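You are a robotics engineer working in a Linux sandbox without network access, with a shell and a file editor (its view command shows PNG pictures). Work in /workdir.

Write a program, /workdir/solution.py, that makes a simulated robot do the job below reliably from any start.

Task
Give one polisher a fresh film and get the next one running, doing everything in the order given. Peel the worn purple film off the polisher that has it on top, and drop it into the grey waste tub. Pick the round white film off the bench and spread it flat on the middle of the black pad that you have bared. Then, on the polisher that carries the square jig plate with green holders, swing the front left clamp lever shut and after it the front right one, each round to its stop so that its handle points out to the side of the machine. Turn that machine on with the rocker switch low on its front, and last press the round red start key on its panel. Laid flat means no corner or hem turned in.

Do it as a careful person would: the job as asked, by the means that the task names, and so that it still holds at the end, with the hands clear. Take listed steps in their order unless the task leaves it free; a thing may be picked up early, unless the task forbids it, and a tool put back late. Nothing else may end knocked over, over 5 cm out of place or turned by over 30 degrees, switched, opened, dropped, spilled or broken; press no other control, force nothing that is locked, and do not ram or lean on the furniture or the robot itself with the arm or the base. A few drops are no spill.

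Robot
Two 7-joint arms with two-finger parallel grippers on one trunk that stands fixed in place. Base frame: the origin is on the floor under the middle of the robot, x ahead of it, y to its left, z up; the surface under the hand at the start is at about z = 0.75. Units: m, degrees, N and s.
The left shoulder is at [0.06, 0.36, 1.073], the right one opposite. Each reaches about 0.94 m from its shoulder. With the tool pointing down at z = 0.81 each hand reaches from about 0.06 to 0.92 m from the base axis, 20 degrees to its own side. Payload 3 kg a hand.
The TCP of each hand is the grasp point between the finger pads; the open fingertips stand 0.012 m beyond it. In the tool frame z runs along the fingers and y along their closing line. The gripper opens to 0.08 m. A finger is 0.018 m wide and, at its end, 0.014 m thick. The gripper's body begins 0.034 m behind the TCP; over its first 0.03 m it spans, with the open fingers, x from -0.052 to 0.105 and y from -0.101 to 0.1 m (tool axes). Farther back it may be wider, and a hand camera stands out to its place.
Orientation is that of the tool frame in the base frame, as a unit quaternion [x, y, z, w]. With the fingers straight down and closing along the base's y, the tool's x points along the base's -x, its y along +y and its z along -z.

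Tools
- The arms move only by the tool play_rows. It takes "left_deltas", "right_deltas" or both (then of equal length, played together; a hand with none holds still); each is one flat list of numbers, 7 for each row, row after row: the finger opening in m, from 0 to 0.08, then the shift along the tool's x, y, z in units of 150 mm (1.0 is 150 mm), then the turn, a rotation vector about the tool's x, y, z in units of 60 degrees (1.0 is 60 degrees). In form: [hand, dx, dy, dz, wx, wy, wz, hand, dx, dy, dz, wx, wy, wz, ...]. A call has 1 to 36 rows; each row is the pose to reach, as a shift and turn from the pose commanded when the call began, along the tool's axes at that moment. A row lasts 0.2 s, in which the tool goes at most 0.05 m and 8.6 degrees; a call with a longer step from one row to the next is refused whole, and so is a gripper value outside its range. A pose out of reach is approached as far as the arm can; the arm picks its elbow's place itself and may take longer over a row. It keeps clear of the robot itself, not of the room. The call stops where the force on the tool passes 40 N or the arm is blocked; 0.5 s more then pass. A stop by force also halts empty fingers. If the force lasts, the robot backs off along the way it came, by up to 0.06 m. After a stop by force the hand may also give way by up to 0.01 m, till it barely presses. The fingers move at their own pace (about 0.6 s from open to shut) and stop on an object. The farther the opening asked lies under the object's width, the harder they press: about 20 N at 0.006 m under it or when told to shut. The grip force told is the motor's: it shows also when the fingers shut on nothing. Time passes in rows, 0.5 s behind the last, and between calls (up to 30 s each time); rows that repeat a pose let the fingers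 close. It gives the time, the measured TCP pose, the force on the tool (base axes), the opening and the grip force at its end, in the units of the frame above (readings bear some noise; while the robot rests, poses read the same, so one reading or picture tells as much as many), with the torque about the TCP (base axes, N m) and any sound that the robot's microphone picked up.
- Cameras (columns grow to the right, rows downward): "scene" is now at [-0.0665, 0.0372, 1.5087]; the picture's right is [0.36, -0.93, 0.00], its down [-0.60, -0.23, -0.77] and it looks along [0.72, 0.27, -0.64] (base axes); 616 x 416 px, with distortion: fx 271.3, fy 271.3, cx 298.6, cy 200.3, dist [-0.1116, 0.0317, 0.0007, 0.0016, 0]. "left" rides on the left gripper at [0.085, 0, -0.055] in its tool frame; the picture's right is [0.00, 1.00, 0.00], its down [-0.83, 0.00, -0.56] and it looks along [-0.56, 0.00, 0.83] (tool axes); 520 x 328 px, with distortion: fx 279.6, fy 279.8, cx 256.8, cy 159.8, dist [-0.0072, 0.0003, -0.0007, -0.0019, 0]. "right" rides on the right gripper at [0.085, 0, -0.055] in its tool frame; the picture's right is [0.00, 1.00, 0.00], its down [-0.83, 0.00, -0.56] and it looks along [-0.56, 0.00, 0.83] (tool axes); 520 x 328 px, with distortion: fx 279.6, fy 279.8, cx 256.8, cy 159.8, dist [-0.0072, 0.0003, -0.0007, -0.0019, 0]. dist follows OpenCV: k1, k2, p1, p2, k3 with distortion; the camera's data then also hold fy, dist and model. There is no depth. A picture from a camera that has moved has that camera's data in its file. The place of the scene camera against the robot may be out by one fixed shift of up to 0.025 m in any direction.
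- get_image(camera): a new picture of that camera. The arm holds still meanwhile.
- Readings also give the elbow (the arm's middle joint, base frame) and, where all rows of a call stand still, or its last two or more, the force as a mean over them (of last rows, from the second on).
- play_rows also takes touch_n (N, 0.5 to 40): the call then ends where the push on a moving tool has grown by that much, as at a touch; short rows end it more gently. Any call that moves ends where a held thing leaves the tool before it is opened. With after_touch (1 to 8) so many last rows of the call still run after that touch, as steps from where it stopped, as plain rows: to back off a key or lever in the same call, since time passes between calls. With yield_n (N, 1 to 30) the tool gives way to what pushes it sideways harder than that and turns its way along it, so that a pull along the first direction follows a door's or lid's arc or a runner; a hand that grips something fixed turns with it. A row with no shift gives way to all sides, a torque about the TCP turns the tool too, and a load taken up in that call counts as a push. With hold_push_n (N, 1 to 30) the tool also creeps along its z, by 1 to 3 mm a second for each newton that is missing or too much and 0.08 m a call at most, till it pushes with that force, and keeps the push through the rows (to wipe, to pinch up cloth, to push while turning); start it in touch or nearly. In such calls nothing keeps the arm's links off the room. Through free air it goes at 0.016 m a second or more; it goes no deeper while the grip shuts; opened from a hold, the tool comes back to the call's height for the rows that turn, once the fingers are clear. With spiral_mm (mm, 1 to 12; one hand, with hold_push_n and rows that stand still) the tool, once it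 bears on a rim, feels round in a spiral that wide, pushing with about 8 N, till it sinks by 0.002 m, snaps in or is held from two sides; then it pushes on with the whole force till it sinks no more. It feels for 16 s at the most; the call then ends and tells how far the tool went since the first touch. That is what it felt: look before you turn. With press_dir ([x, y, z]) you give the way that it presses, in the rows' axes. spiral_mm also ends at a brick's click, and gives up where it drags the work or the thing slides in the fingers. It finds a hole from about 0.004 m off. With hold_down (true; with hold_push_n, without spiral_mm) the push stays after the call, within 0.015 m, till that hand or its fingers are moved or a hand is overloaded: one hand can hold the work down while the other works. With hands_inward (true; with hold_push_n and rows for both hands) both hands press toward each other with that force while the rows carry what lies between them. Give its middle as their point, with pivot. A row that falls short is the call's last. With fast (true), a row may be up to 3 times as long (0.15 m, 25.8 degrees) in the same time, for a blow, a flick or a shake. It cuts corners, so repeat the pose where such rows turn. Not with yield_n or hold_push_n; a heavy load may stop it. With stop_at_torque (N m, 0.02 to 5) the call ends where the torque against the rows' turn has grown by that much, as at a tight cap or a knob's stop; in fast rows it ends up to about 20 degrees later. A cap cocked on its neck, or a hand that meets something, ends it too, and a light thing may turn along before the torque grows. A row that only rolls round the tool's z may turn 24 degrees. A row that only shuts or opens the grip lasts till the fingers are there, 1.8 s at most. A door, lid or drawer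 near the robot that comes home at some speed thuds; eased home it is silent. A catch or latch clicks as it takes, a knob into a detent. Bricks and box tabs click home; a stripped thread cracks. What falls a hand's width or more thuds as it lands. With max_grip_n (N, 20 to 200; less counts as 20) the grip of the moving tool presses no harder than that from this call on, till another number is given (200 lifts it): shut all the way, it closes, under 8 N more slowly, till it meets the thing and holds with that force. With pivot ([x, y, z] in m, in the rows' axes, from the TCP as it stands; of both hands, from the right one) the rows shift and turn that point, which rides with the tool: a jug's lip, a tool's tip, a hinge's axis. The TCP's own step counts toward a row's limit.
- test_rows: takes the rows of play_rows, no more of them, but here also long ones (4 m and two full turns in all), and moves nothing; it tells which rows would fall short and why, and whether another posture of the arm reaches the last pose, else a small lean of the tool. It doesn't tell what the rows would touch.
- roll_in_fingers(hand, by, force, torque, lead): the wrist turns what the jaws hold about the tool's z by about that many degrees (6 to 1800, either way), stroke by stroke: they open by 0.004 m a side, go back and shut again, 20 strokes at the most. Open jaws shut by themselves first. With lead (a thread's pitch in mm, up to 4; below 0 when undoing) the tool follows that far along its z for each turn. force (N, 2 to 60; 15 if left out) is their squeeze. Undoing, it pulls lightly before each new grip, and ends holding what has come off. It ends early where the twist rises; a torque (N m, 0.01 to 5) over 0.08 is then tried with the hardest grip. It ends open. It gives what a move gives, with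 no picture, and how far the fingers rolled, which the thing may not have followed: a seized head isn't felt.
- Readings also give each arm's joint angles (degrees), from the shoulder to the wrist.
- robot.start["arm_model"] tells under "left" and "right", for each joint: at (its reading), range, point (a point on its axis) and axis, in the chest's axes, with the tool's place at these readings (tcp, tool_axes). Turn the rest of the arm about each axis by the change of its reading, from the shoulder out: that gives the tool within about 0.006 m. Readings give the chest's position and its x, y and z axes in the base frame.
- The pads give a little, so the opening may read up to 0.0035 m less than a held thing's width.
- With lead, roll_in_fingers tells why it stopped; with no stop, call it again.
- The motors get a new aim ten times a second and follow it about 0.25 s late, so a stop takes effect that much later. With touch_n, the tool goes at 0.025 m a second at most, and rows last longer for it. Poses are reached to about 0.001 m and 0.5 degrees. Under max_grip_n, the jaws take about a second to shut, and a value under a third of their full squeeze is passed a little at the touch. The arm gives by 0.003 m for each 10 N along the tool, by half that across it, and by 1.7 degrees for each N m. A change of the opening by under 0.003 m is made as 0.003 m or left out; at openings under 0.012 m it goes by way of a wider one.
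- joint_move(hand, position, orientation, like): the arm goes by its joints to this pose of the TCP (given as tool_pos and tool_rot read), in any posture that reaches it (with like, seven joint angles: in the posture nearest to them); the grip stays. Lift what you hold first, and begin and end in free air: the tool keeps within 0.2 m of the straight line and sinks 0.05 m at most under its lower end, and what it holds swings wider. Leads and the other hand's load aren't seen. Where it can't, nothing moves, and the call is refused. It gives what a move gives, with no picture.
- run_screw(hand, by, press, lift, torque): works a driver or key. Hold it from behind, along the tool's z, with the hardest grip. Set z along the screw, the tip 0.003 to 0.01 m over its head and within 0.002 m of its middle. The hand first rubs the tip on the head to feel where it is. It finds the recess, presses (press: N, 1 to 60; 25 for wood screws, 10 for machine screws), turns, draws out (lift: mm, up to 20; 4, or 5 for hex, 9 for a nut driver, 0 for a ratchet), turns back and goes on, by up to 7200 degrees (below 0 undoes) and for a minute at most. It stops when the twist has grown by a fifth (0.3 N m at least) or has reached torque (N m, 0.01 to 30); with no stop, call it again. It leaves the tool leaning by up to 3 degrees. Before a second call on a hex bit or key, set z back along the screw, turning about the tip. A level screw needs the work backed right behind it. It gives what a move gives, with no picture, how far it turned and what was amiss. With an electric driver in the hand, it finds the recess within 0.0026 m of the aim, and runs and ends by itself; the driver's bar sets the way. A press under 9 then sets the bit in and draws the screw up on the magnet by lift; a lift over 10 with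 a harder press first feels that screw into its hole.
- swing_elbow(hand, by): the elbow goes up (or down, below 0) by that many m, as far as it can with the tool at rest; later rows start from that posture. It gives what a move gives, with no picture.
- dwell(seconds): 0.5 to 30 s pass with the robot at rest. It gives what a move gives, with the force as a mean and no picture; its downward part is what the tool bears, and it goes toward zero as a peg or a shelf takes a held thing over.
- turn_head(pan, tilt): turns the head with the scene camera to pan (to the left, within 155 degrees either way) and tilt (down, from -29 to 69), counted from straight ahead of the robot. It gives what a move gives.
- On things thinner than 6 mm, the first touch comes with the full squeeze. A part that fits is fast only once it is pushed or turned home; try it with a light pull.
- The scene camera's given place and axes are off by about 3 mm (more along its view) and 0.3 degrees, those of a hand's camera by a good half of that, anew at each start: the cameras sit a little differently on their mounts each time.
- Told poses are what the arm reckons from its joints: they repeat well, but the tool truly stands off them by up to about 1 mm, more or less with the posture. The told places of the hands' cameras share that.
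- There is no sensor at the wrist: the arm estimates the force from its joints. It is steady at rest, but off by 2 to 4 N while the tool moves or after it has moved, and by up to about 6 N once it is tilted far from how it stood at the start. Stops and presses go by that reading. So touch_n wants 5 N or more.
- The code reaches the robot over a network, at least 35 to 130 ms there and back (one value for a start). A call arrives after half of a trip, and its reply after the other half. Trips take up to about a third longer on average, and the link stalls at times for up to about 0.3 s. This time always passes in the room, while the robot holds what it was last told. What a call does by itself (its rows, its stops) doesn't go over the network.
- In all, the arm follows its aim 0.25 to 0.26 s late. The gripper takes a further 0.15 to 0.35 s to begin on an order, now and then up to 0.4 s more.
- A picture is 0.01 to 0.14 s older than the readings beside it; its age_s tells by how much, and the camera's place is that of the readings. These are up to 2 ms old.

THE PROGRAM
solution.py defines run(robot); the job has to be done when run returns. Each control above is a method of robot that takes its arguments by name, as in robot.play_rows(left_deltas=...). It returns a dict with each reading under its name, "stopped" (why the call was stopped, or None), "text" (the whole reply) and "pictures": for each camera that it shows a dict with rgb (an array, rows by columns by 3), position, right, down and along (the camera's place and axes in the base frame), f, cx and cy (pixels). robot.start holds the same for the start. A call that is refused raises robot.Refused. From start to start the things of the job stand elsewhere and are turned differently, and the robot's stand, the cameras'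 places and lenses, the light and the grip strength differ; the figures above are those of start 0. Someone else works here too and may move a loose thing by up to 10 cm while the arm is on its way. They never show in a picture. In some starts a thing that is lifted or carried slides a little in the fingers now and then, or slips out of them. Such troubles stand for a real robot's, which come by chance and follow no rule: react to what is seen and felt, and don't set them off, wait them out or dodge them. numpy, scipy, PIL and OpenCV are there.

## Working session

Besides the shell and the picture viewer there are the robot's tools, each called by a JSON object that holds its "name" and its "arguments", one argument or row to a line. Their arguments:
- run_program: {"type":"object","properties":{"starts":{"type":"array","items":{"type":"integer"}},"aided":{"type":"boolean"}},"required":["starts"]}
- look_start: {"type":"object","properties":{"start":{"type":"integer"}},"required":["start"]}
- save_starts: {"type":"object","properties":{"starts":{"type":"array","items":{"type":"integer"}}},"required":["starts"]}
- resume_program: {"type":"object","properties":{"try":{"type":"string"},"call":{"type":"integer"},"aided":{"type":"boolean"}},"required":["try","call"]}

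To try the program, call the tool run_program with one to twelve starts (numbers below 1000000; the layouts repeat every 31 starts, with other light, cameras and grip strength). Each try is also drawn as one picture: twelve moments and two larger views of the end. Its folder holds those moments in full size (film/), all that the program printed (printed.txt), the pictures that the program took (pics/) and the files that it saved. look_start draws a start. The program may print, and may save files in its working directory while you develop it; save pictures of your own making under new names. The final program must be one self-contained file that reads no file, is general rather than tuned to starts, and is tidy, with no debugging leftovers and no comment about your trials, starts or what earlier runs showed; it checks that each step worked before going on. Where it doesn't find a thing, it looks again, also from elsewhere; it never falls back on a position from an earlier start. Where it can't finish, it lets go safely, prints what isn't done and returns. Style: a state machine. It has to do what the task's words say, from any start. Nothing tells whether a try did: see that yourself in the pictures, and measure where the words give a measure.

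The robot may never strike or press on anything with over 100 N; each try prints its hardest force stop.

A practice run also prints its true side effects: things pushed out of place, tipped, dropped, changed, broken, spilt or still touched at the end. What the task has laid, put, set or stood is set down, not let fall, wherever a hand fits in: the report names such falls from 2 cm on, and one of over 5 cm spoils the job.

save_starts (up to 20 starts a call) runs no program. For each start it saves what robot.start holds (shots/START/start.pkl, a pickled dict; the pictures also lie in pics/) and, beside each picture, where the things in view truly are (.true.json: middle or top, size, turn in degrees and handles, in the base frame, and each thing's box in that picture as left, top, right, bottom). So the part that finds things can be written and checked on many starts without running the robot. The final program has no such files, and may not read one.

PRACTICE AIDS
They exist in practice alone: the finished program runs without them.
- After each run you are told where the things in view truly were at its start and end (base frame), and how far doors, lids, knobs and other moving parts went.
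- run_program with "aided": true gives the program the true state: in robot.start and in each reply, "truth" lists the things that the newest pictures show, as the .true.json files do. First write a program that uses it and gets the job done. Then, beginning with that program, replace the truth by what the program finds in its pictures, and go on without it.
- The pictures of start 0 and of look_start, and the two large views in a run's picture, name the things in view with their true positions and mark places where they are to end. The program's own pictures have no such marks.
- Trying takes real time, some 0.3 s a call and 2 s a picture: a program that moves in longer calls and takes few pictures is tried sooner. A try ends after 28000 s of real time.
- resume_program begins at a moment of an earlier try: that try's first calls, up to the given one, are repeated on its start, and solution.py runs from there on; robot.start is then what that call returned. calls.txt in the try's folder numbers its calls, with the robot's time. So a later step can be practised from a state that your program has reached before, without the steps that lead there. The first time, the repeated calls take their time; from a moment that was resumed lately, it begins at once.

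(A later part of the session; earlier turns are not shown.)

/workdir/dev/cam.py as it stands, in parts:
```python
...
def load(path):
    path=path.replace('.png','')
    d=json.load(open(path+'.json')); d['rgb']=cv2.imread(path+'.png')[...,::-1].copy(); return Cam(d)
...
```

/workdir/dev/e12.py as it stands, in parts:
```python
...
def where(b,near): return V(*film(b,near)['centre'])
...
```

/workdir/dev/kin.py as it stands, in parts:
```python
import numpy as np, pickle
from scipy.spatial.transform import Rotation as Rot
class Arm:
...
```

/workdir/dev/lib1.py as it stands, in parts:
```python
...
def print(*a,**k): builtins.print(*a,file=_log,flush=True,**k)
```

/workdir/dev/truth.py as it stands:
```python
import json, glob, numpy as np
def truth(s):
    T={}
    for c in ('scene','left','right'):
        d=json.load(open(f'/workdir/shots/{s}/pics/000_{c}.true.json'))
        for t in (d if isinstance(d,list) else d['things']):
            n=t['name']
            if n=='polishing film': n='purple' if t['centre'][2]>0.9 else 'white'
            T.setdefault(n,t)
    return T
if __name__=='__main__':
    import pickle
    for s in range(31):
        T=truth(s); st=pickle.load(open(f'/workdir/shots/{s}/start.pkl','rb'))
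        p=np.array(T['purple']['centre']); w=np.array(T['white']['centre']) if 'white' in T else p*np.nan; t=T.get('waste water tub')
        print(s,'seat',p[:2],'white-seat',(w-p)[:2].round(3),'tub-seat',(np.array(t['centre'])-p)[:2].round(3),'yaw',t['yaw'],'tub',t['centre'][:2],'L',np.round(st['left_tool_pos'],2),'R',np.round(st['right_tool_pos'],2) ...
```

View /workdir/dev/m1.png

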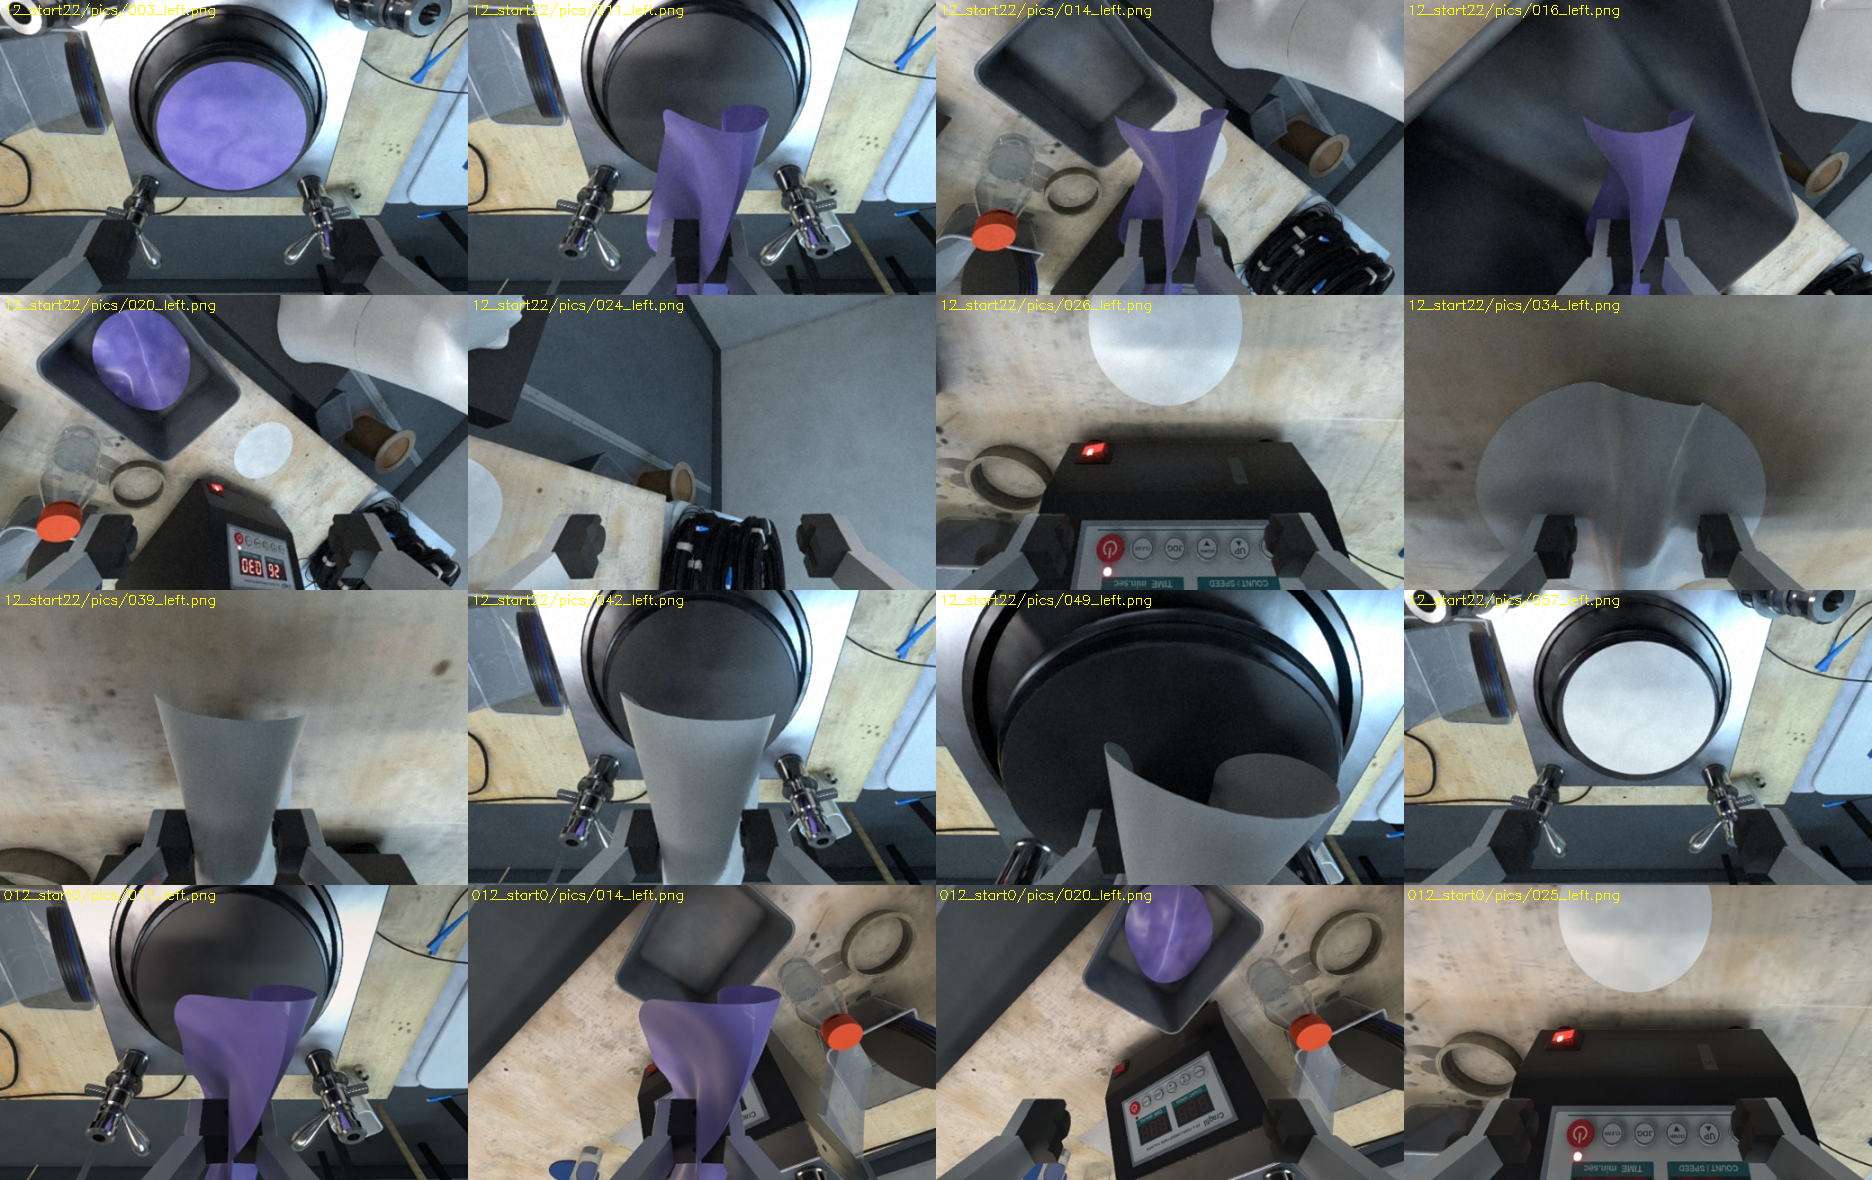

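```bash
mkdir -p /workdir/src; cd /workdir; cat > src/a_head.py <<'E'
"""Change the film on one polisher, then clamp, switch on and start the one with the jig.

The job is a state machine (class Job). Every place is measured in the pictures of the
run itself; the constants below are the sizes of the things and of the hand, in metres.
A thing's place is (x, y, z, yaw in degrees). A polisher's frame lies on the floor under
its middle, with x pointing away from its panel.
"""
import collections
import itertools

import cv2
import numpy as np
from scipy.spatial.transform import Rotation

BENCH_Z = 0.75
FILM_RADIUS = 0.0635
TUB_HALF = np.array([0.08, 0.065])
TUB_RIM_Z = 0.85

PAD_Z = 1.019
JIG_Z = 1.038
FRONT_X = -0.175
PANEL_MIDDLE = np.array([-0.1388, -0.001, 0.8936])
PANEL_HALF = np.array([0.078, 0.0445])
PANEL_UP = np.array([0.426, 0.0, 0.905])


def vec(*values):
    return np.array(values, float)


def turn(axis, degrees):
    return Rotation.from_euler(axis, degrees, degrees=True).as_matrix()


def to_base(place, point):
    """A point given in the frame of a thing, in the base frame."""
    return place[:3] + np.asarray(point, float) @ turn("z", place[3]).T


def to_local(place, point):
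    """A point given in the base frame, in the frame of a thing."""
    return (np.asarray(point, float) - place[:3]) @ turn("z", place[3])


def grid(*axes):
    return np.array(list(itertools.product(*axes)), float)


def span(half, step):
    count = int(round(half / step))
    return np.arange(-count, count + 1) * step


E
cat > src/b_vision.py <<'E'
# ---------------------------------------------------------------- seeing

Outline = collections.namedtuple("Outline", "points normals polarity contrast")


def disc_outline(radius, polarity, contrast):
    angles = np.linspace(0, 2 * np.pi, 48, endpoint=False)
    normals = np.stack([np.cos(angles), np.sin(angles), 0 * angles], axis=1)
    return Outline(radius * normals, normals, polarity, contrast)


def rectangle_outline(middle, axes, half, polarity, contrast):
    points, normals = [], []
    for across, side in itertools.product((0, 1), (-1, 1)):
        along = 1 - across
        for share in np.linspace(-0.8, 0.8, 10):
            points.append(middle + side * half[across] * axes[across] + share * half[along] * axes[along])
            normals.append(side * axes[across])
    return Outline(np.array(points), np.array(normals), polarity, contrast)


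FILM = disc_outline(FILM_RADIUS, 1, 0.15)
TUB = rectangle_outline(np.zeros(3), np.eye(3), TUB_HALF, -1, 0.3)
PANEL = rectangle_outline(PANEL_MIDDLE, [vec(0, 1, 0), PANEL_UP], PANEL_HALF, 1, 0.4)


class View:
    """One picture with its camera."""

    def __init__(self, picture):
        self.eye = np.array(picture["position"], float)
        self.axes = np.array([picture["right"], picture["down"], picture["along"]], float)
        self.focal = vec(picture["f"], picture.get("fy", picture["f"]))
        self.centre = vec(picture["cx"], picture["cy"])
        self.distortion = np.array(picture.get("dist", np.zeros(5)), float)
        rgb = cv2.GaussianBlur(np.asarray(picture["rgb"], np.float32), (0, 0), 0.8)
        red, green, blue = np.moveaxis(np.log(rgb + 15), 2, 0)
        self.brightness = green
        self.blueness = blue - red
        self.paleness = 2 * blue - red
        self.purple = ((blue - green > 0.22) & (red - green > 0.0) & (blue - red > 0.08)).astype(np.float32)
        self.green = ((green - red > 0.35) & (green - blue > 0.1)).astype(np.float32)
        self.red = ((red - green > 0.5) & (red - blue > 0.5)).astype(np.float32)

    def pixels(self, points):
        local = (np.asarray(points, float) - self.eye) @ self.axes.T
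        depth = np.where(local[..., 2] > 0.01, local[..., 2], np.nan)
        x, y = local[..., 0] / depth, local[..., 1] / depth
        k1, k2, p1, p2, k3 = self.distortion
        r2 = x * x + y * y
        radial = 1 + r2 * (k1 + r2 * (k2 + r2 * k3))
        u = x * radial + 2 * p1 * x * y + p2 * (r2 + 2 * x * x)
        v = y * radial + p1 * (r2 + 2 * y * y) + 2 * p2 * x * y
        return np.stack([u, v], axis=-1) * self.focal + self.centre

    def on_level(self, pixels, z):
        """Where the rays through these pixels meet the level z."""
        matrix = np.array([[self.focal[0], 0, self.centre[0]], [0, self.focal[1], self.centre[1]], [0, 0, 1]])
        flat = cv2.undistortPoints(np.asarray(pixels, float).reshape(-1, 1, 2), matrix, self.distortion)
        rays = np.insert(flat.reshape(-1, 2), 2, 1, axis=1) @ self.axes
        return self.eye + rays * (z - self.eye[2]) / np.minimum(rays[:, 2:], -1e-3)

    def sample(self, layer, points):
        """The values of a layer where these points show; NaN outside the picture."""
        pixels = np.nan_to_num(self.pixels(points), nan=-9.0)
        return ndimage.map_coordinates(layer, [pixels[..., 1], pixels[..., 0]], order=1, cval=np.nan)

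    def patches(self, mask, z, join=1):
        """(middle, area, width) of each patch of a mask, taken to lie at the level z."""
        count, labels = cv2.connectedComponents(cv2.dilate(mask.astype(np.uint8), np.ones((join, join), np.uint8)))
        found = []
        for label in np.flatnonzero(np.bincount(labels[mask > 0], minlength=count) >= 25):
            rows, columns = np.nonzero((labels == label) & (mask > 0))
            points = self.on_level(np.stack([columns, rows], axis=1), z)
            depth = (points - self.eye) @ self.axes[2]
            areas = depth ** 3 / (self.focal.prod() * (self.eye[2] - z))
            found.append((areas @ points / areas.sum(), areas.sum(), np.ptp(points[:, :2], axis=0).max()))
        return sorted(found, key=lambda patch: -patch[1])

    def edge_steps(self, layer, outline, places, reach):
        """The step of a layer across each point of an outline, for each place of it."""
        cos, sin = np.cos(np.radians(places[:, 3:])), np.sin(np.radians(places[:, 3:]))
        sides = []
        for x, y, z in ((outline.points - reach * outline.normals).T, (outline.points + reach * outline.normals).T):
            points = np.stack([cos * x - sin * y, sin * x + cos * y, 0 * cos + z], axis=-1) + places[:, None, :3]
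            sides.append(self.sample(layer, points))
        return np.nan_to_num(outline.polarity * (sides[0] - sides[1]))

    def fit(self, layer, outline, places, spacing, turns=False):
        """The place near one of those given at which an outline fits best, and the share of it that shows."""
        def scores(candidates, reach, scale):
            return np.tanh(self.edge_steps(layer, outline, candidates, reach) / scale).mean(axis=1)

        nudges = grid(span(2, 1), span(2, 1), [0], span(2, 1) * 600 if turns else [0])
        coarse = scores(places, spacing, outline.contrast)
        results = []
        for _ in range(min(4, len(places))):
            place, reach = places[np.argmax(coarse)], spacing
            coarse[np.linalg.norm(places[:, :2] - place[:2], axis=1) < 1.5 * spacing] = -1
            while reach > 0.0003:
                reach /= 2
                near = place + reach * nudges
                scale = outline.contrast if reach > 0.0015 else 1.0
                place = near[np.argmax(scores(near, max(reach, 0.001), scale))]
            results.append((place, scores(place[None], 0.003, outline.contrast)[0]))
        return max(results, key=lambda result: result[1])


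E
sed -i 's/^from scipy.spatial.transform import Rotation/from scipy import ndimage\nfrom scipy.spatial.transform import Rotation/' src/a_head.py
cat > dev/vis.py <<'E'
import sys, json, pickle, time
sys.path.insert(0,'/workdir/dev')
exec(open('/workdir/src/a_head.py').read()+open('/workdir/src/b_vision.py').read())
from truth import truth
def loadv(path):
    path=path.replace('.png','')
    d=json.load(open(path+'.json')); d['rgb']=cv2.imread(path+'.png')[...,::-1].copy(); v=View(d); v.rgb=d['rgb']; return v
def draw(v,outline,place,col=(0,255,0),im=None):
    im=np.ascontiguousarray(v.rgb[...,::-1]) if im is None else im
    for u in v.pixels(to_base(place,outline.points)):
        if np.isfinite(u).all() and np.abs(u).max()<3000: cv2.circle(im,(int(round(u[0])),int(round(u[1]))),1,col,-1)
    return im
np.set_printoptions(precision=4,suppress=True,linewidth=200)
E
cat > dev/t6.py <<'E'
from vis import *
for s in range(40):
    T=truth(s); seat=vec(*T['purple']['centre']); M2=seat+vec(-0.001,-0.4915,0); out='%2d '%s
    for c in ('scene','left','right'):
        v=loadv(f'shots/{s}/pics/000_{c}')
        out+=' | '+c[0]+' P:'+';'.join('%s a%.4f w%.2f'%(((m-seat)[:2]*1e3).round().astype(int),a,w) for m,a,w in v.patches(v.purple,PAD_Z)[:2])
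        out+=' G:'+';'.join('%s a%.4f w%.2f'%(((m-M2)[:2]*1e3).round().astype(int),a,w) for m,a,w in v.patches(v.green,JIG_Z,int(0.035*v.focal[0]/np.linalg.norm(v.eye-M2))|1) if w<0.2)
    print(out)
E
python3 dev/t6.py
```

```text
 0  | s P:[14  2] a0.0142 w0.14 G:[ 5 -2] a0.0072 w0.11 | l P:[0 0] a0.0132 w0.13;[137 114] a0.0001 w0.02 G: | r P: G:[-5 -3] a0.0056 w0.12;[414  40] a0.0004 w0.05
 1  | s P:[24  5] a0.0148 w0.15 G:[ 12 -11] a0.0082 w0.12 | l P:[-3 -5] a0.0124 w0.13 G:[-7  6] a0.0064 w0.12 | r P: G:[ 3 -7] a0.0041 w0.11
 2  | s P:[ 8 14] a0.0122 w0.13 G:[-4  7] a0.0075 w0.11 | l P:[-37 -31] a0.0000 w0.01;[-50 -26] a0.0000 w0.01 G: | r P: G:[-1 -1] a0.0053 w0.12;[411  40] a0.0003 w0.04
 3  | s P:[22  4] a0.0134 w0.13 G:[ 12 -10] a0.0067 w0.11 | l P:[ 3 -1] a0.0109 w0.12 G:[-5  8] a0.0061 w0.11;[417  76] a0.0004 w0.05 | r P: G:[-10  -2] a0.0064 w0.11
 4  | s P:[ 15 -11] a0.0047 w0.10 G:[ 5 -7] a0.0062 w0.11 | l P:[ 2 -2] a0.0104 w0.12 G:[ 5 22] a0.0042 w0.11 | r P: G:[-4 -4] a0.0056 w0.12
 5  | s P:[36 29] a0.0113 w0.13 G:[26 13] a0.0067 w0.12 | l P:[ 13 -27] a0.0048 w0.12;[  7 -17] a0.0001 w0.02 G:[535  29] a0.0019 w0.08;[21 22] a0.0015 w0.10 | r P: G:[29 -9] a0.0013 w0.09;[448  43] a0.0010 w0.10
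 6  | s P:[-4 -5] a0.0004 w0.04 G:[-7 -3] a0.0052 w0.10 | l P:[1 0] a0.0125 w0.13 G: | r P: G:[-3 -7] a0.0050 w0.11
 7  | s P:[ 30 -10] a0.0044 w0.10;[17 53] a0.0006 w0.05 G:[19 -5] a0.0077 w0.11 | l P:[6 0] a0.0108 w0.13;[129 124] a0.0001 w0.02 G:[ 5 19] a0.0049 w0.11;[416  87] a0.0004 w0.06 | r P: G:[ 7 -6] a0.0032 w0.11;[457  47] a0.0013 w0.11
 8  | s P:[19 14] a0.0094 w0.12 G:[ 7 -3] a0.0065 w0.12 | l P:[  2 -16] a0.0097 w0.12 G: | r P:[ -98 -842] a0.0001 w0.03 G:[-1 -7] a0.0041 w0.11;[409  33] a0.0003 w0.04
 9  | s P:[14 19] a0.0131 w0.14 G:[5 9] a0.0071 w0.11 | l P:[ 2 -2] a0.0124 w0.13 G:[10 18] a0.0036 w0.11 | r P: G:[-4 -1] a0.0054 w0.11
10  | s P:[ 4 14] a0.0081 w0.11 G:[-5  3] a0.0058 w0.10 | l P:[-11 -18] a0.0079 w0.12 G:[-7  2] a0.0053 w0.11 | r P: G:[-8 -4] a0.0048 w0.12
11  | s P:[25 24] a0.0101 w0.12 G:[15  8] a0.0043 w0.10 | l P: G:[-2  8] a0.0044 w0.11;[413  84] a0.0005 w0.05 | r P: G:[-7  1] a0.0043 w0.11
12  | s P:[-5 17] a0.0040 w0.10 G:[1 0] a0.0065 w0.10 | l P:[-1 -3] a0.0126 w0.13 G:[-3  8] a0.0057 w0.11 | r P: G:[-2 -3] a0.0056 w0.11
13  | s P:[15 16] a0.0127 w0.13 G:[3 3] a0.0066 w0.11 | l P:[  7 -54] a0.0005 w0.06;[ 38 -40] a0.0002 w0.02 G:[513  40] a0.0021 w0.10;[27 30] a0.0008 w0.04 | r P: G:[-2 -1] a0.0049 w0.12
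14  | s P: G:[-2 -1] a0.0049 w0.10 | l P:[1 2] a0.0124 w0.13 G:[-3  9] a0.0050 w0.11;[410  84] a0.0004 w0.04 | r P: G:[ 3 -5] a0.0032 w0.11;[444  43] a0.0010 w0.09
15  | s P:[33 26] a0.0160 w0.15 G:[21 12] a0.0084 w0.12 | l P:[0 2] a0.0126 w0.13 G:[ 1 17] a0.0054 w0.12 | r P:[ 29 -56] a0.0001 w0.03 G:[-5 -4] a0.0059 w0.11
16  | s P:[35 19] a0.0144 w0.14 G:[26  3] a0.0068 w0.11 | l P:[ 15 -13] a0.0081 w0.12 G: | r P: G:[-4 -1] a0.0051 w0.11
17  | s P:[28 20] a0.0127 w0.14 G:[15  9] a0.0077 w0.12 | l P:[1 1] a0.0126 w0.13;[-94 -13] a0.0001 w0.02 G:[-2 12] a0.0065 w0.11 | r P: G:[-4 -5] a0.0046 w0.11;[426  36] a0.0005 w0.06
18  | s P:[12  4] a0.0085 w0.11 G:[ 7 -1] a0.0066 w0.11 | l P:[-1 -4] a0.0123 w0.13 G:[21 40] a0.0010 w0.06 | r P: G:[-6 -4] a0.0059 w0.12
19  | s P:[25 17] a0.0093 w0.12 G:[18  8] a0.0062 w0.11 | l P:[ 2 -5] a0.0083 w0.12 G:[-4 12] a0.0045 w0.11 | r P: G:[-9 -4] a0.0052 w0.11
20  | s P:[18  7] a0.0141 w0.15;[166 129] a0.0006 w0.08 G:[11 -7] a0.0082 w0.12 | l P:[-1 -3] a0.0117 w0.12 G:[-6 11] a0.0063 w0.11 | r P:[-108 -857] a0.0001 w0.03 G:[ 2 -8] a0.0034 w0.10;[416  32] a0.0003 w0.05
21  | s P:[26 22] a0.0148 w0.14 G:[13  9] a0.0076 w0.12 | l P:[ 7 -2] a0.0108 w0.13 G:[0 6] a0.0063 w0.12 | r P: G:[-2 -3] a0.0051 w0.11;[440  45] a0.0007 w0.09
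22  | s P:[23  6] a0.0134 w0.14 G:[19 -8] a0.0077 w0.12 | l P:[  8 -25] a0.0061 w0.12;[38 39] a0.0001 w0.01 G: | r P: G:[502  55] a0.0032 w0.17;[13 -3] a0.0030 w0.11
23  | s P:[21  6] a0.0113 w0.13 G:[13 -2] a0.0074 w0.11 | l P:[ 3 -2] a0.0114 w0.13 G:[-1 11] a0.0052 w0.11;[453  76] a0.0014 w0.11 | r P: G:[-10  -7] a0.0062 w0.12
24  | s P:[11  3] a0.0094 w0.12 G:[ 3 -4] a0.0068 w0.11 | l P:[ 1 -4] a0.0127 w0.13;[123 105] a0.0001 w0.01 G: | r P: G:[12 -6] a0.0027 w0.11;[494  54] a0.0024 w0.13
25  | s P:[12 14] a0.0142 w0.15 G:[2 1] a0.0080 w0.12 | l P:[ 1 -3] a0.0117 w0.13;[125 117] a0.0002 w0.02 G:[-6  7] a0.0057 w0.12;[448  70] a0.0011 w0.10 | r P:[-101 -839] a0.0001 w0.04 G:[-1  0] a0.0054 w0.12;[454  52] a0.0007 w0.09
26  | s P:[10  3] a0.0131 w0.14 G:[-4 -5] a0.0079 w0.12 | l P:[-17 -12] a0.0075 w0.13 G:[-26   1] a0.0038 w0.11 | r P: G:[-5 -2] a0.0054 w0.11
27  | s P: G:[ 4 12] a0.0063 w0.11 | l P:[ 2 -3] a0.0117 w0.13 G:[19 34] a0.0019 w0.10;[430  82] a0.0007 w0.07 | r P:[ -93 -837] a0.0001 w0.04 G:[-4 -2] a0.0045 w0.11;[424  43] a0.0005 w0.06
28  | s P:[7 9] a0.0111 w0.12 G:[-8  2] a0.0073 w0.11 | l P:[ 1 -3] a0.0131 w0.13 G:[ 4 16] a0.0052 w0.11 | r P:[ 23 -40] a0.0021 w0.09 G:[-4 -2] a0.0072 w0.12
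29  | s P:[25 11] a0.0120 w0.13 G:[13  2] a0.0071 w0.11 | l P:[ 3 -6] a0.0102 w0.12 G:[24 34] a0.0011 w0.05;[407  92] a0.0004 w0.05 | r P: G:[ 4 -8] a0.0039 w0.11;[456  46] a0.0012 w0.11
30  | s P:[27 21] a0.0121 w0.14 G:[14 10] a0.0073 w0.12 | l P:[ 1 -2] a0.0116 w0.12 G:[-2  4] a0.0066 w0.12 | r P: G:[-5 -5] a0.0056 w0.11
31  | s P:[ 4 19] a0.0094 w0.12 G:[-1 14] a0.0058 w0.10 | l P:[-1 -3] a0.0133 w0.13;[148 111] a0.0003 w0.04 G:[17 42] a0.0014 w0.06 | r P: G:[-7 -4] a0.0064 w0.12
32  | s P:[31 19] a0.0098 w0.12 G:[25  3] a0.0066 w0.10 | l P:[ 0 -1] a0.0123 w0.13 G:[-4  9] a0.0072 w0.12 | r P: G:[-4 -5] a0.0051 w0.11
33  | s P:[9 2] a0.0108 w0.12 G:[4 0] a0.0062 w0.11 | l P: G:[25 45] a0.0002 w0.02 | r P:[ -82 -841] a0.0001 w0.03 G:[510  57] a0.0032 w0.18;[15 -2] a0.0030 w0.11
34  | s P:[18 21] a0.0090 w0.11 G:[10  9] a0.0066 w0.11 | l P:[ 3 -4] a0.0103 w0.12 G:[ 3 14] a0.0047 w0.11;[407  89] a0.0003 w0.04 | r P: G:[-2 -3] a0.0054 w0.11
35  | s P:[6 2] a0.0094 w0.11 G:[-5 -6] a0.0058 w0.11 | l P:[ 13 -47] a0.0002 w0.03;[ 40 -14] a0.0001 w0.01 G:[444  77] a0.0007 w0.07;[33 41] a0.0002 w0.02 | r P: G:[-1 -5] a0.0037 w0.11;[452  47] a0.0011 w0.09
36  | s P:[11 21] a0.0086 w0.12 G:[ 6 13] a0.0070 w0.12 | l P:[ 31 -42] a0.0003 w0.04;[ 36 -20] a0.0002 w0.02 G:[-5  2] a0.0051 w0.11;[457  65] a0.0013 w0.11 | r P: G:[11 -1] a0.0032 w0.11;[447  50] a0.0010 w0.09
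37  | s P:[ 5 -9] a0.0024 w0.07;[-8 43] a0.0007 w0.04 G:[6 0] a0.0070 w0.11 | l P:[-3 -3] a0.0124 w0.13 G:[20 51] a0.0004 w0.04 | r P: G:[-6 -7] a0.0049 w0.11;[399  29] a0.0003 w0.03
38  | s P:[21  8] a0.0105 w0.12 G:[15  1] a0.0064 w0.11 | l P:[4 0] a0.0107 w0.12 G:[15 27] a0.0026 w0.10 | r P: G:[-3 -1] a0.0044 w0.11
39  | s P:[-11   4] a0.0110 w0.12 G:[-11   5] a0.0058 w0.11 | l P:[ 22 -11] a0.0060 w0.12;[129 122] a0.0001 w0.01 G: | r P: G:[18 -4] a0.0023 w0.11;[485  51] a0.0022 w0.13
```

```bash
cd /workdir; cat > dev/t7.py <<'E'
from vis import *
import matplotlib; matplotlib.use('Agg'); import matplotlib.pyplot as plt
P=[];O=[]
for s in range(40):
    T=truth(s); seat=vec(*T['purple']['centre'])
    for c in ('scene','left','right'):
        v=loadv(f'shots/{s}/pics/000_{c}')
        L=np.log(cv2.GaussianBlur(v.rgb.astype(np.float32),(0,0),0.8)+15)
        F=np.stack([L[...,2]-L[...,1],L[...,0]-L[...,1]],-1)
        m=np.zeros(L.shape[:2],np.uint8); m2=m.copy()
        u=v.pixels(seat+FILM.points*0.85)
        if np.isfinite(u).all():
            cv2.fillPoly(m,[u.astype(np.int32)],1); cv2.fillPoly(m2,[v.pixels(seat+FILM.points*1.25).astype(np.int32)],1)
        a=F[m>0]
        if len(a)>50: P.append(a[np.random.randint(len(a),size=100)])
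        b=F[m2==0]; b=b[b[:,0]>0.12]
        if len(b): O.append(b[np.random.randint(len(b),size=min(len(b),1500))])
P=np.vstack(P);O=np.vstack(O)
plt.figure(figsize=(8,7)); plt.plot(*O.T,'k,',alpha=0.5); plt.plot(*P.T,'m,'); plt.xlabel('b-g'); plt.ylabel('r-g'); plt.xlim(-0.1,1); plt.ylim(-0.7,0.4); plt.grid(); plt.savefig('dev/m1.png',dpi=90)
E
python3 dev/t7.py
```

```text
Traceback (most recent call last):
  File "/workdir/dev/t7.py", line 2, in <module>
    import matplotlib; matplotlib.use('Agg'); import matplotlib.pyplot as plt
    ^^^^^^^^^^^^^^^^^
ModuleNotFoundError: No module named 'matplotlib'
```

View /workdir/dev/m1.png

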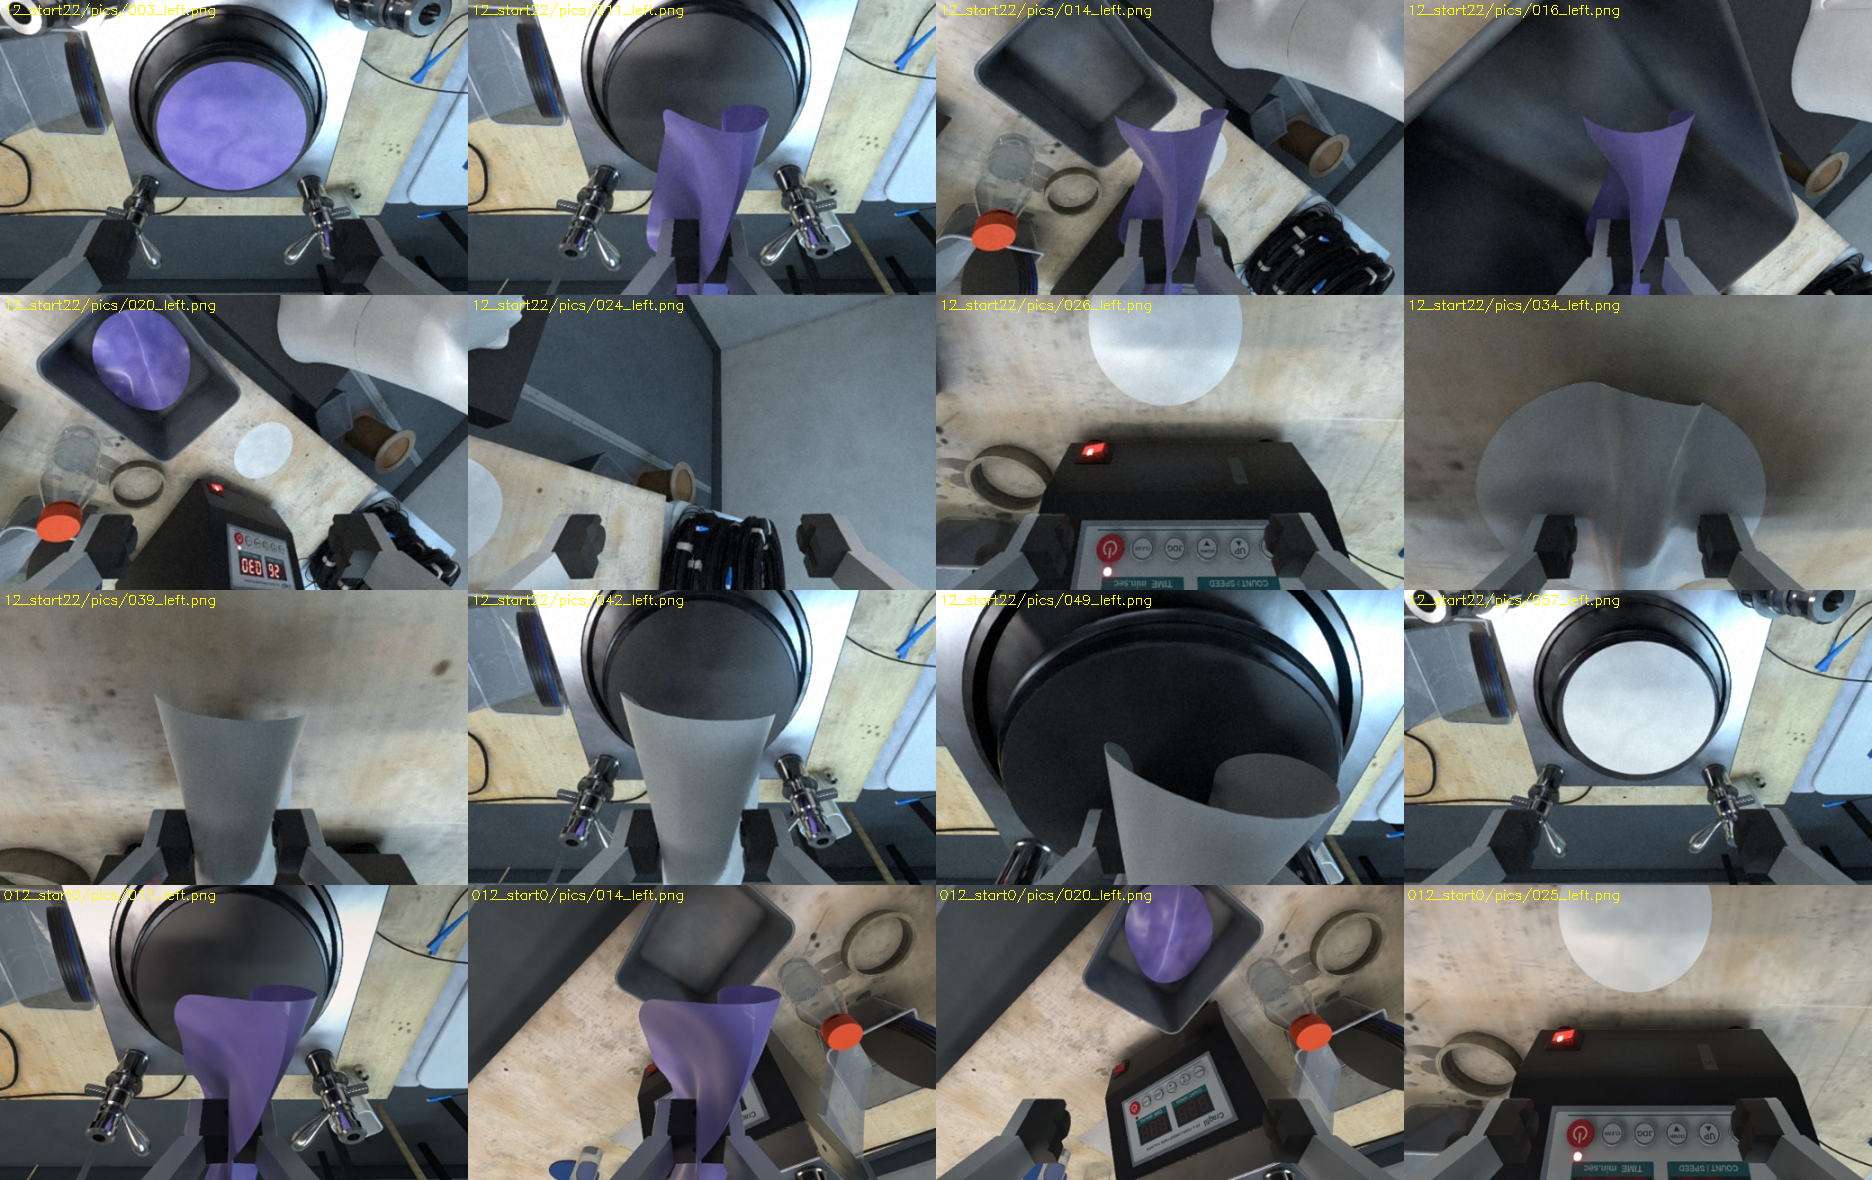

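```bash
cd /workdir; python3 - <<'E'
s=open('dev/t7.py').read()
s=s.replace("import matplotlib; matplotlib.use('Agg'); import matplotlib.pyplot as plt\n","")
s=s[:s.index('plt.figure')]+'''
im=np.full((660,660,3),255,np.uint8)
def px(a): return np.clip(np.c_[(a[:,0]+0.1)*600,(0.4-a[:,1])*600].astype(int),0,659)
for k in range(12):
    cv2.line(im,(k*60,0),(k*60,659),(200,200,200)); cv2.line(im,(0,k*60),(659,k*60),(200,200,200))
    cv2.putText(im,'%.1f'%(k/10-0.1),(k*60,655),0,0.4,(0,0,255)); cv2.putText(im,'%.1f'%(0.4-k/10),(0,k*60),0,0.4,(0,0,255))
u=px(O); im[u[:,1],u[:,0]]=(90,90,90); u=px(P); im[u[:,1],u[:,0]]=(255,0,255); cv2.imwrite('dev/m1.png',im)
'''
open('dev/t7.py','w').write(s)
E
python3 dev/t7.py
```

```text
(no output)
```

View /workdir/dev/m1.png

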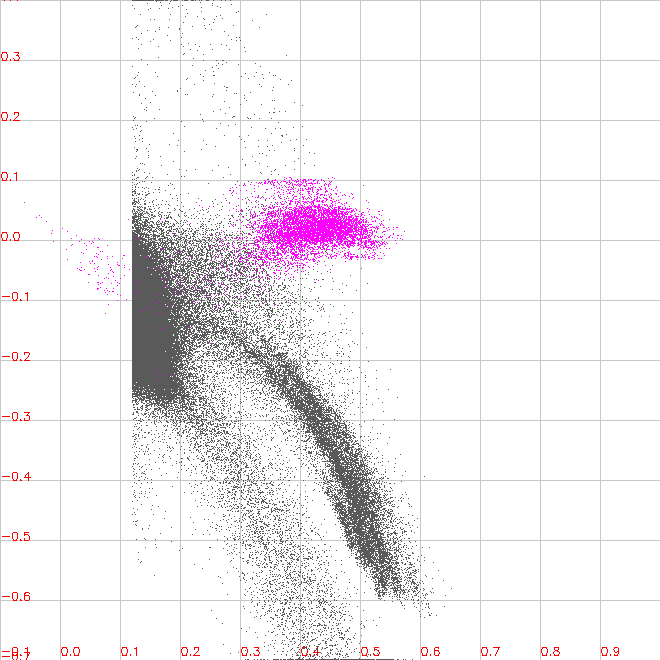

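```bash
cd /workdir; python3 - <<'E'
s=open('src/b_vision.py').read()
s=s.replace("(blue - green > 0.22) & (red - green > 0.0) & (blue - red > 0.08)","(blue - green > 0.24) & (red - green > -0.09) & (blue - red > 0.1)")
open('src/b_vision.py','w').write(s)
E
python3 dev/t6.py | cut -c1-110 | head -40; python3 - <<'E'
import sys; sys.path.insert(0,'/workdir/dev')
import json,collections
c=collections.Counter()
for s in range(31):
    for cam in ('scene','right'):
        for t in json.load(open(f'/workdir/shots/{s}/pics/000_{cam}.true.json')):
            if isinstance(t,dict) and 'front' in t['name'] and t['pivot'][1]<0.15: c[t['name'],t['now']]+=1
print(c)
E
```

```text
 0  | s P:[16  4] a0.0170 w0.16 G:[ 5 -2] a0.0072 w0.11 | l P:[1 1] a0.0134 w0.13;[137 113] a0.0001 w0.02 G: |
 1  | s P:[25  6] a0.0172 w0.19 G:[ 12 -11] a0.0082 w0.12 | l P:[-2 -3] a0.0133 w0.13;[ -81 -198] a0.0002 w0.0
 2  | s P:[ 9 15] a0.0143 w0.15;[-182 -254] a0.0003 w0.08 G:[-4  7] a0.0075 w0.11 | l P:[ 1 -3] a0.0124 w0.13;
 3  | s P:[25  5] a0.0169 w0.15 G:[ 12 -10] a0.0067 w0.11 | l P:[0 1] a0.0135 w0.13 G:[-5  8] a0.0061 w0.11;[4
 4  | s P:[12  1] a0.0149 w0.15 G:[ 5 -7] a0.0062 w0.11 | l P:[-2  0] a0.0135 w0.13;[144 -91] a0.0002 w0.02 G:
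 5  | s P:[35 27] a0.0149 w0.15;[190 159] a0.0008 w0.08 G:[26 13] a0.0067 w0.12 | l P:[ 1 -4] a0.0130 w0.13;[ 
 6  | s P:[ 9 -2] a0.0141 w0.14 G:[-7 -3] a0.0052 w0.10 | l P:[2 0] a0.0141 w0.13;[142 111] a0.0002 w0.03 G: |
 7  | s P:[34  6] a0.0141 w0.14 G:[19 -5] a0.0077 w0.11 | l P:[1 3] a0.0134 w0.13;[129 125] a0.0001 w0.02 G:[ 
 8  | s P:[21 13] a0.0144 w0.16;[173 147] a0.0006 w0.08 G:[ 7 -3] a0.0065 w0.12 | l P:[ 3 -3] a0.0132 w0.13;[ 
 9  | s P:[16 19] a0.0168 w0.16 G:[5 9] a0.0071 w0.11 | l P:[ 2 -1] a0.0141 w0.13;[159 -93] a0.0003 w0.03 G:[1
10  | s P:[ 8 13] a0.0154 w0.16;[-178  472] a0.0006 w0.06 G:[-5  3] a0.0058 w0.10 | l P:[-12 -17] a0.0097 w0.1
11  | s P:[26 24] a0.0170 w0.17;[-130  527] a0.0007 w0.05 G:[15  8] a0.0043 w0.10 | l P:[-3  0] a0.0137 w0.13 
12  | s P:[11 10] a0.0152 w0.15;[168 136] a0.0008 w0.07 G:[1 0] a0.0065 w0.10 | l P:[-1 -3] a0.0144 w0.14;[-13
13  | s P:[15 15] a0.0166 w0.16;[-194 -259] a0.0002 w0.07 G:[3 3] a0.0066 w0.11 | l P:[-2 -5] a0.0135 w0.13 G:
14  | s P:[9 2] a0.0124 w0.13 G:[-2 -1] a0.0049 w0.10 | l P:[1 2] a0.0139 w0.13;[ -92 -188] a0.0003 w0.10 G:[-
15  | s P:[32 27] a0.0163 w0.16 G:[21 12] a0.0084 w0.12 | l P:[0 3] a0.0134 w0.13;[ -87 -188] a0.0002 w0.08 G:
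16  | s P:[37 21] a0.0176 w0.16 G:[26  3] a0.0068 w0.11 | l P:[ 2 -1] a0.0136 w0.13;[135 114] a0.0002 w0.03 G:
17  | s P:[27 19] a0.0156 w0.18;[185 156] a0.0008 w0.07 G:[15  9] a0.0077 w0.12 | l P:[1 1] a0.0144 w0.14;[161
18  | s P:[14  5] a0.0147 w0.14;[-159  494] a0.0006 w0.04 G:[ 7 -1] a0.0066 w0.11 | l P:[ 0 -3] a0.0136 w0.13;
19  | s P:[27 16] a0.0152 w0.16 G:[18  8] a0.0062 w0.11 | l P:[-1 -1] a0.0137 w0.13;[149 -89] a0.0002 w0.03 G:
20  | s P:[19  8] a0.0141 w0.16;[169 132] a0.0006 w0.08 G:[11 -7] a0.0082 w0.12 | l P:[-1 -2] a0.0129 w0.13;[-
21  | s P:[27 23] a0.0165 w0.16;[-190 -247] a0.0003 w0.06 G:[13  9] a0.0076 w0.12 | l P:[ 3 -2] a0.0133 w0.13;
22  | s P:[23  7] a0.0152 w0.15 G:[19 -8] a0.0077 w0.12 | l P:[2 0] a0.0132 w0.13;[126 109] a0.0001 w0.01 G: |
23  | s P:[23  6] a0.0153 w0.16 G:[13 -2] a0.0074 w0.11 | l P:[ 0 -1] a0.0137 w0.13;[ -93 -175] a0.0001 w0.05 
24  | s P:[12  3] a0.0139 w0.14 G:[ 3 -4] a0.0068 w0.11 | l P:[ 2 -3] a0.0130 w0.13;[ -60 -146] a0.0001 w0.04 
25  | s P:[12 15] a0.0144 w0.15;[-221 -257] a0.0002 w0.06 G:[2 1] a0.0080 w0.12 | l P:[-1 -2] a0.0131 w0.13;[ 
26  | s P:[12  3] a0.0157 w0.16 G:[-4 -5] a0.0079 w0.12 | l P:[-17 -11] a0.0086 w0.13;[154 -75] a0.0002 w0.03 
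27  | s P:[14 17] a0.0139 w0.14;[161 147] a0.0007 w0.08 G:[ 4 12] a0.0063 w0.11 | l P:[ 0 -1] a0.0132 w0.13;[ 
28  | s P:[9 9] a0.0147 w0.14;[161 135] a0.0007 w0.08 G:[-8  2] a0.0073 w0.11 | l P:[ 2 -2] a0.0138 w0.13;[-12
29  | s P:[26 11] a0.0150 w0.16 G:[13  2] a0.0071 w0.11 | l P:[-4 -2] a0.0130 w0.13;[121 108] a0.0001 w0.02 G:
30  | s P:[28 22] a0.0155 w0.16 G:[14 10] a0.0073 w0.12 | l P:[ 1 -1] a0.0136 w0.13 G:[-2  4] a0.0066 w0.12 | 
31  | s P:[ 9 17] a0.0143 w0.15 G:[-1 14] a0.0058 w0.10 | l P:[-1 -2] a0.0134 w0.13;[148 111] a0.0003 w0.04 G:
32  | s P:[37 17] a0.0162 w0.16 G:[25  3] a0.0066 w0.10 | l P:[ 1 -1] a0.0134 w0.13;[159 -84] a0.0003 w0.03 G:
33  | s P:[10  2] a0.0145 w0.15 G:[4 0] a0.0062 w0.11 | l P:[1 1] a0.0129 w0.13;[ -96 -169] a0.0001 w0.04 G:[2
34  | s P:[20 21] a0.0148 w0.14 G:[10  9] a0.0066 w0.11 | l P:[-3 -2] a0.0134 w0.13;[-107 -176] a0.0001 w0.04 
35  | s P:[8 1] a0.0151 w0.14;[154 125] a0.0007 w0.07 G:[-5 -6] a0.0058 w0.11 | l P:[ 1 -2] a0.0130 w0.13;[124
36  | s P:[11 21] a0.0133 w0.15;[162 153] a0.0005 w0.07 G:[ 6 13] a0.0070 w0.12 | l P:[ 0 -1] a0.0132 w0.13;[1
37  | s P:[17  5] a0.0145 w0.15 G:[6 0] a0.0070 w0.11 | l P:[-2 -2] a0.0134 w0.13;[-103 -156] a0.0001 w0.04 G:
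38  | s P:[20  6] a0.0147 w0.15;[-84 -28] a0.0009 w0.05 G:[15  1] a0.0064 w0.11 | l P:[-1  1] a0.0135 w0.13;[1
39  | s P:[-10   3] a0.0144 w0.15;[132 130] a0.0005 w0.06 G:[-11   5] a0.0058 w0.11 | l P:[1 0] a0.0132 w0.13;
Counter()
```

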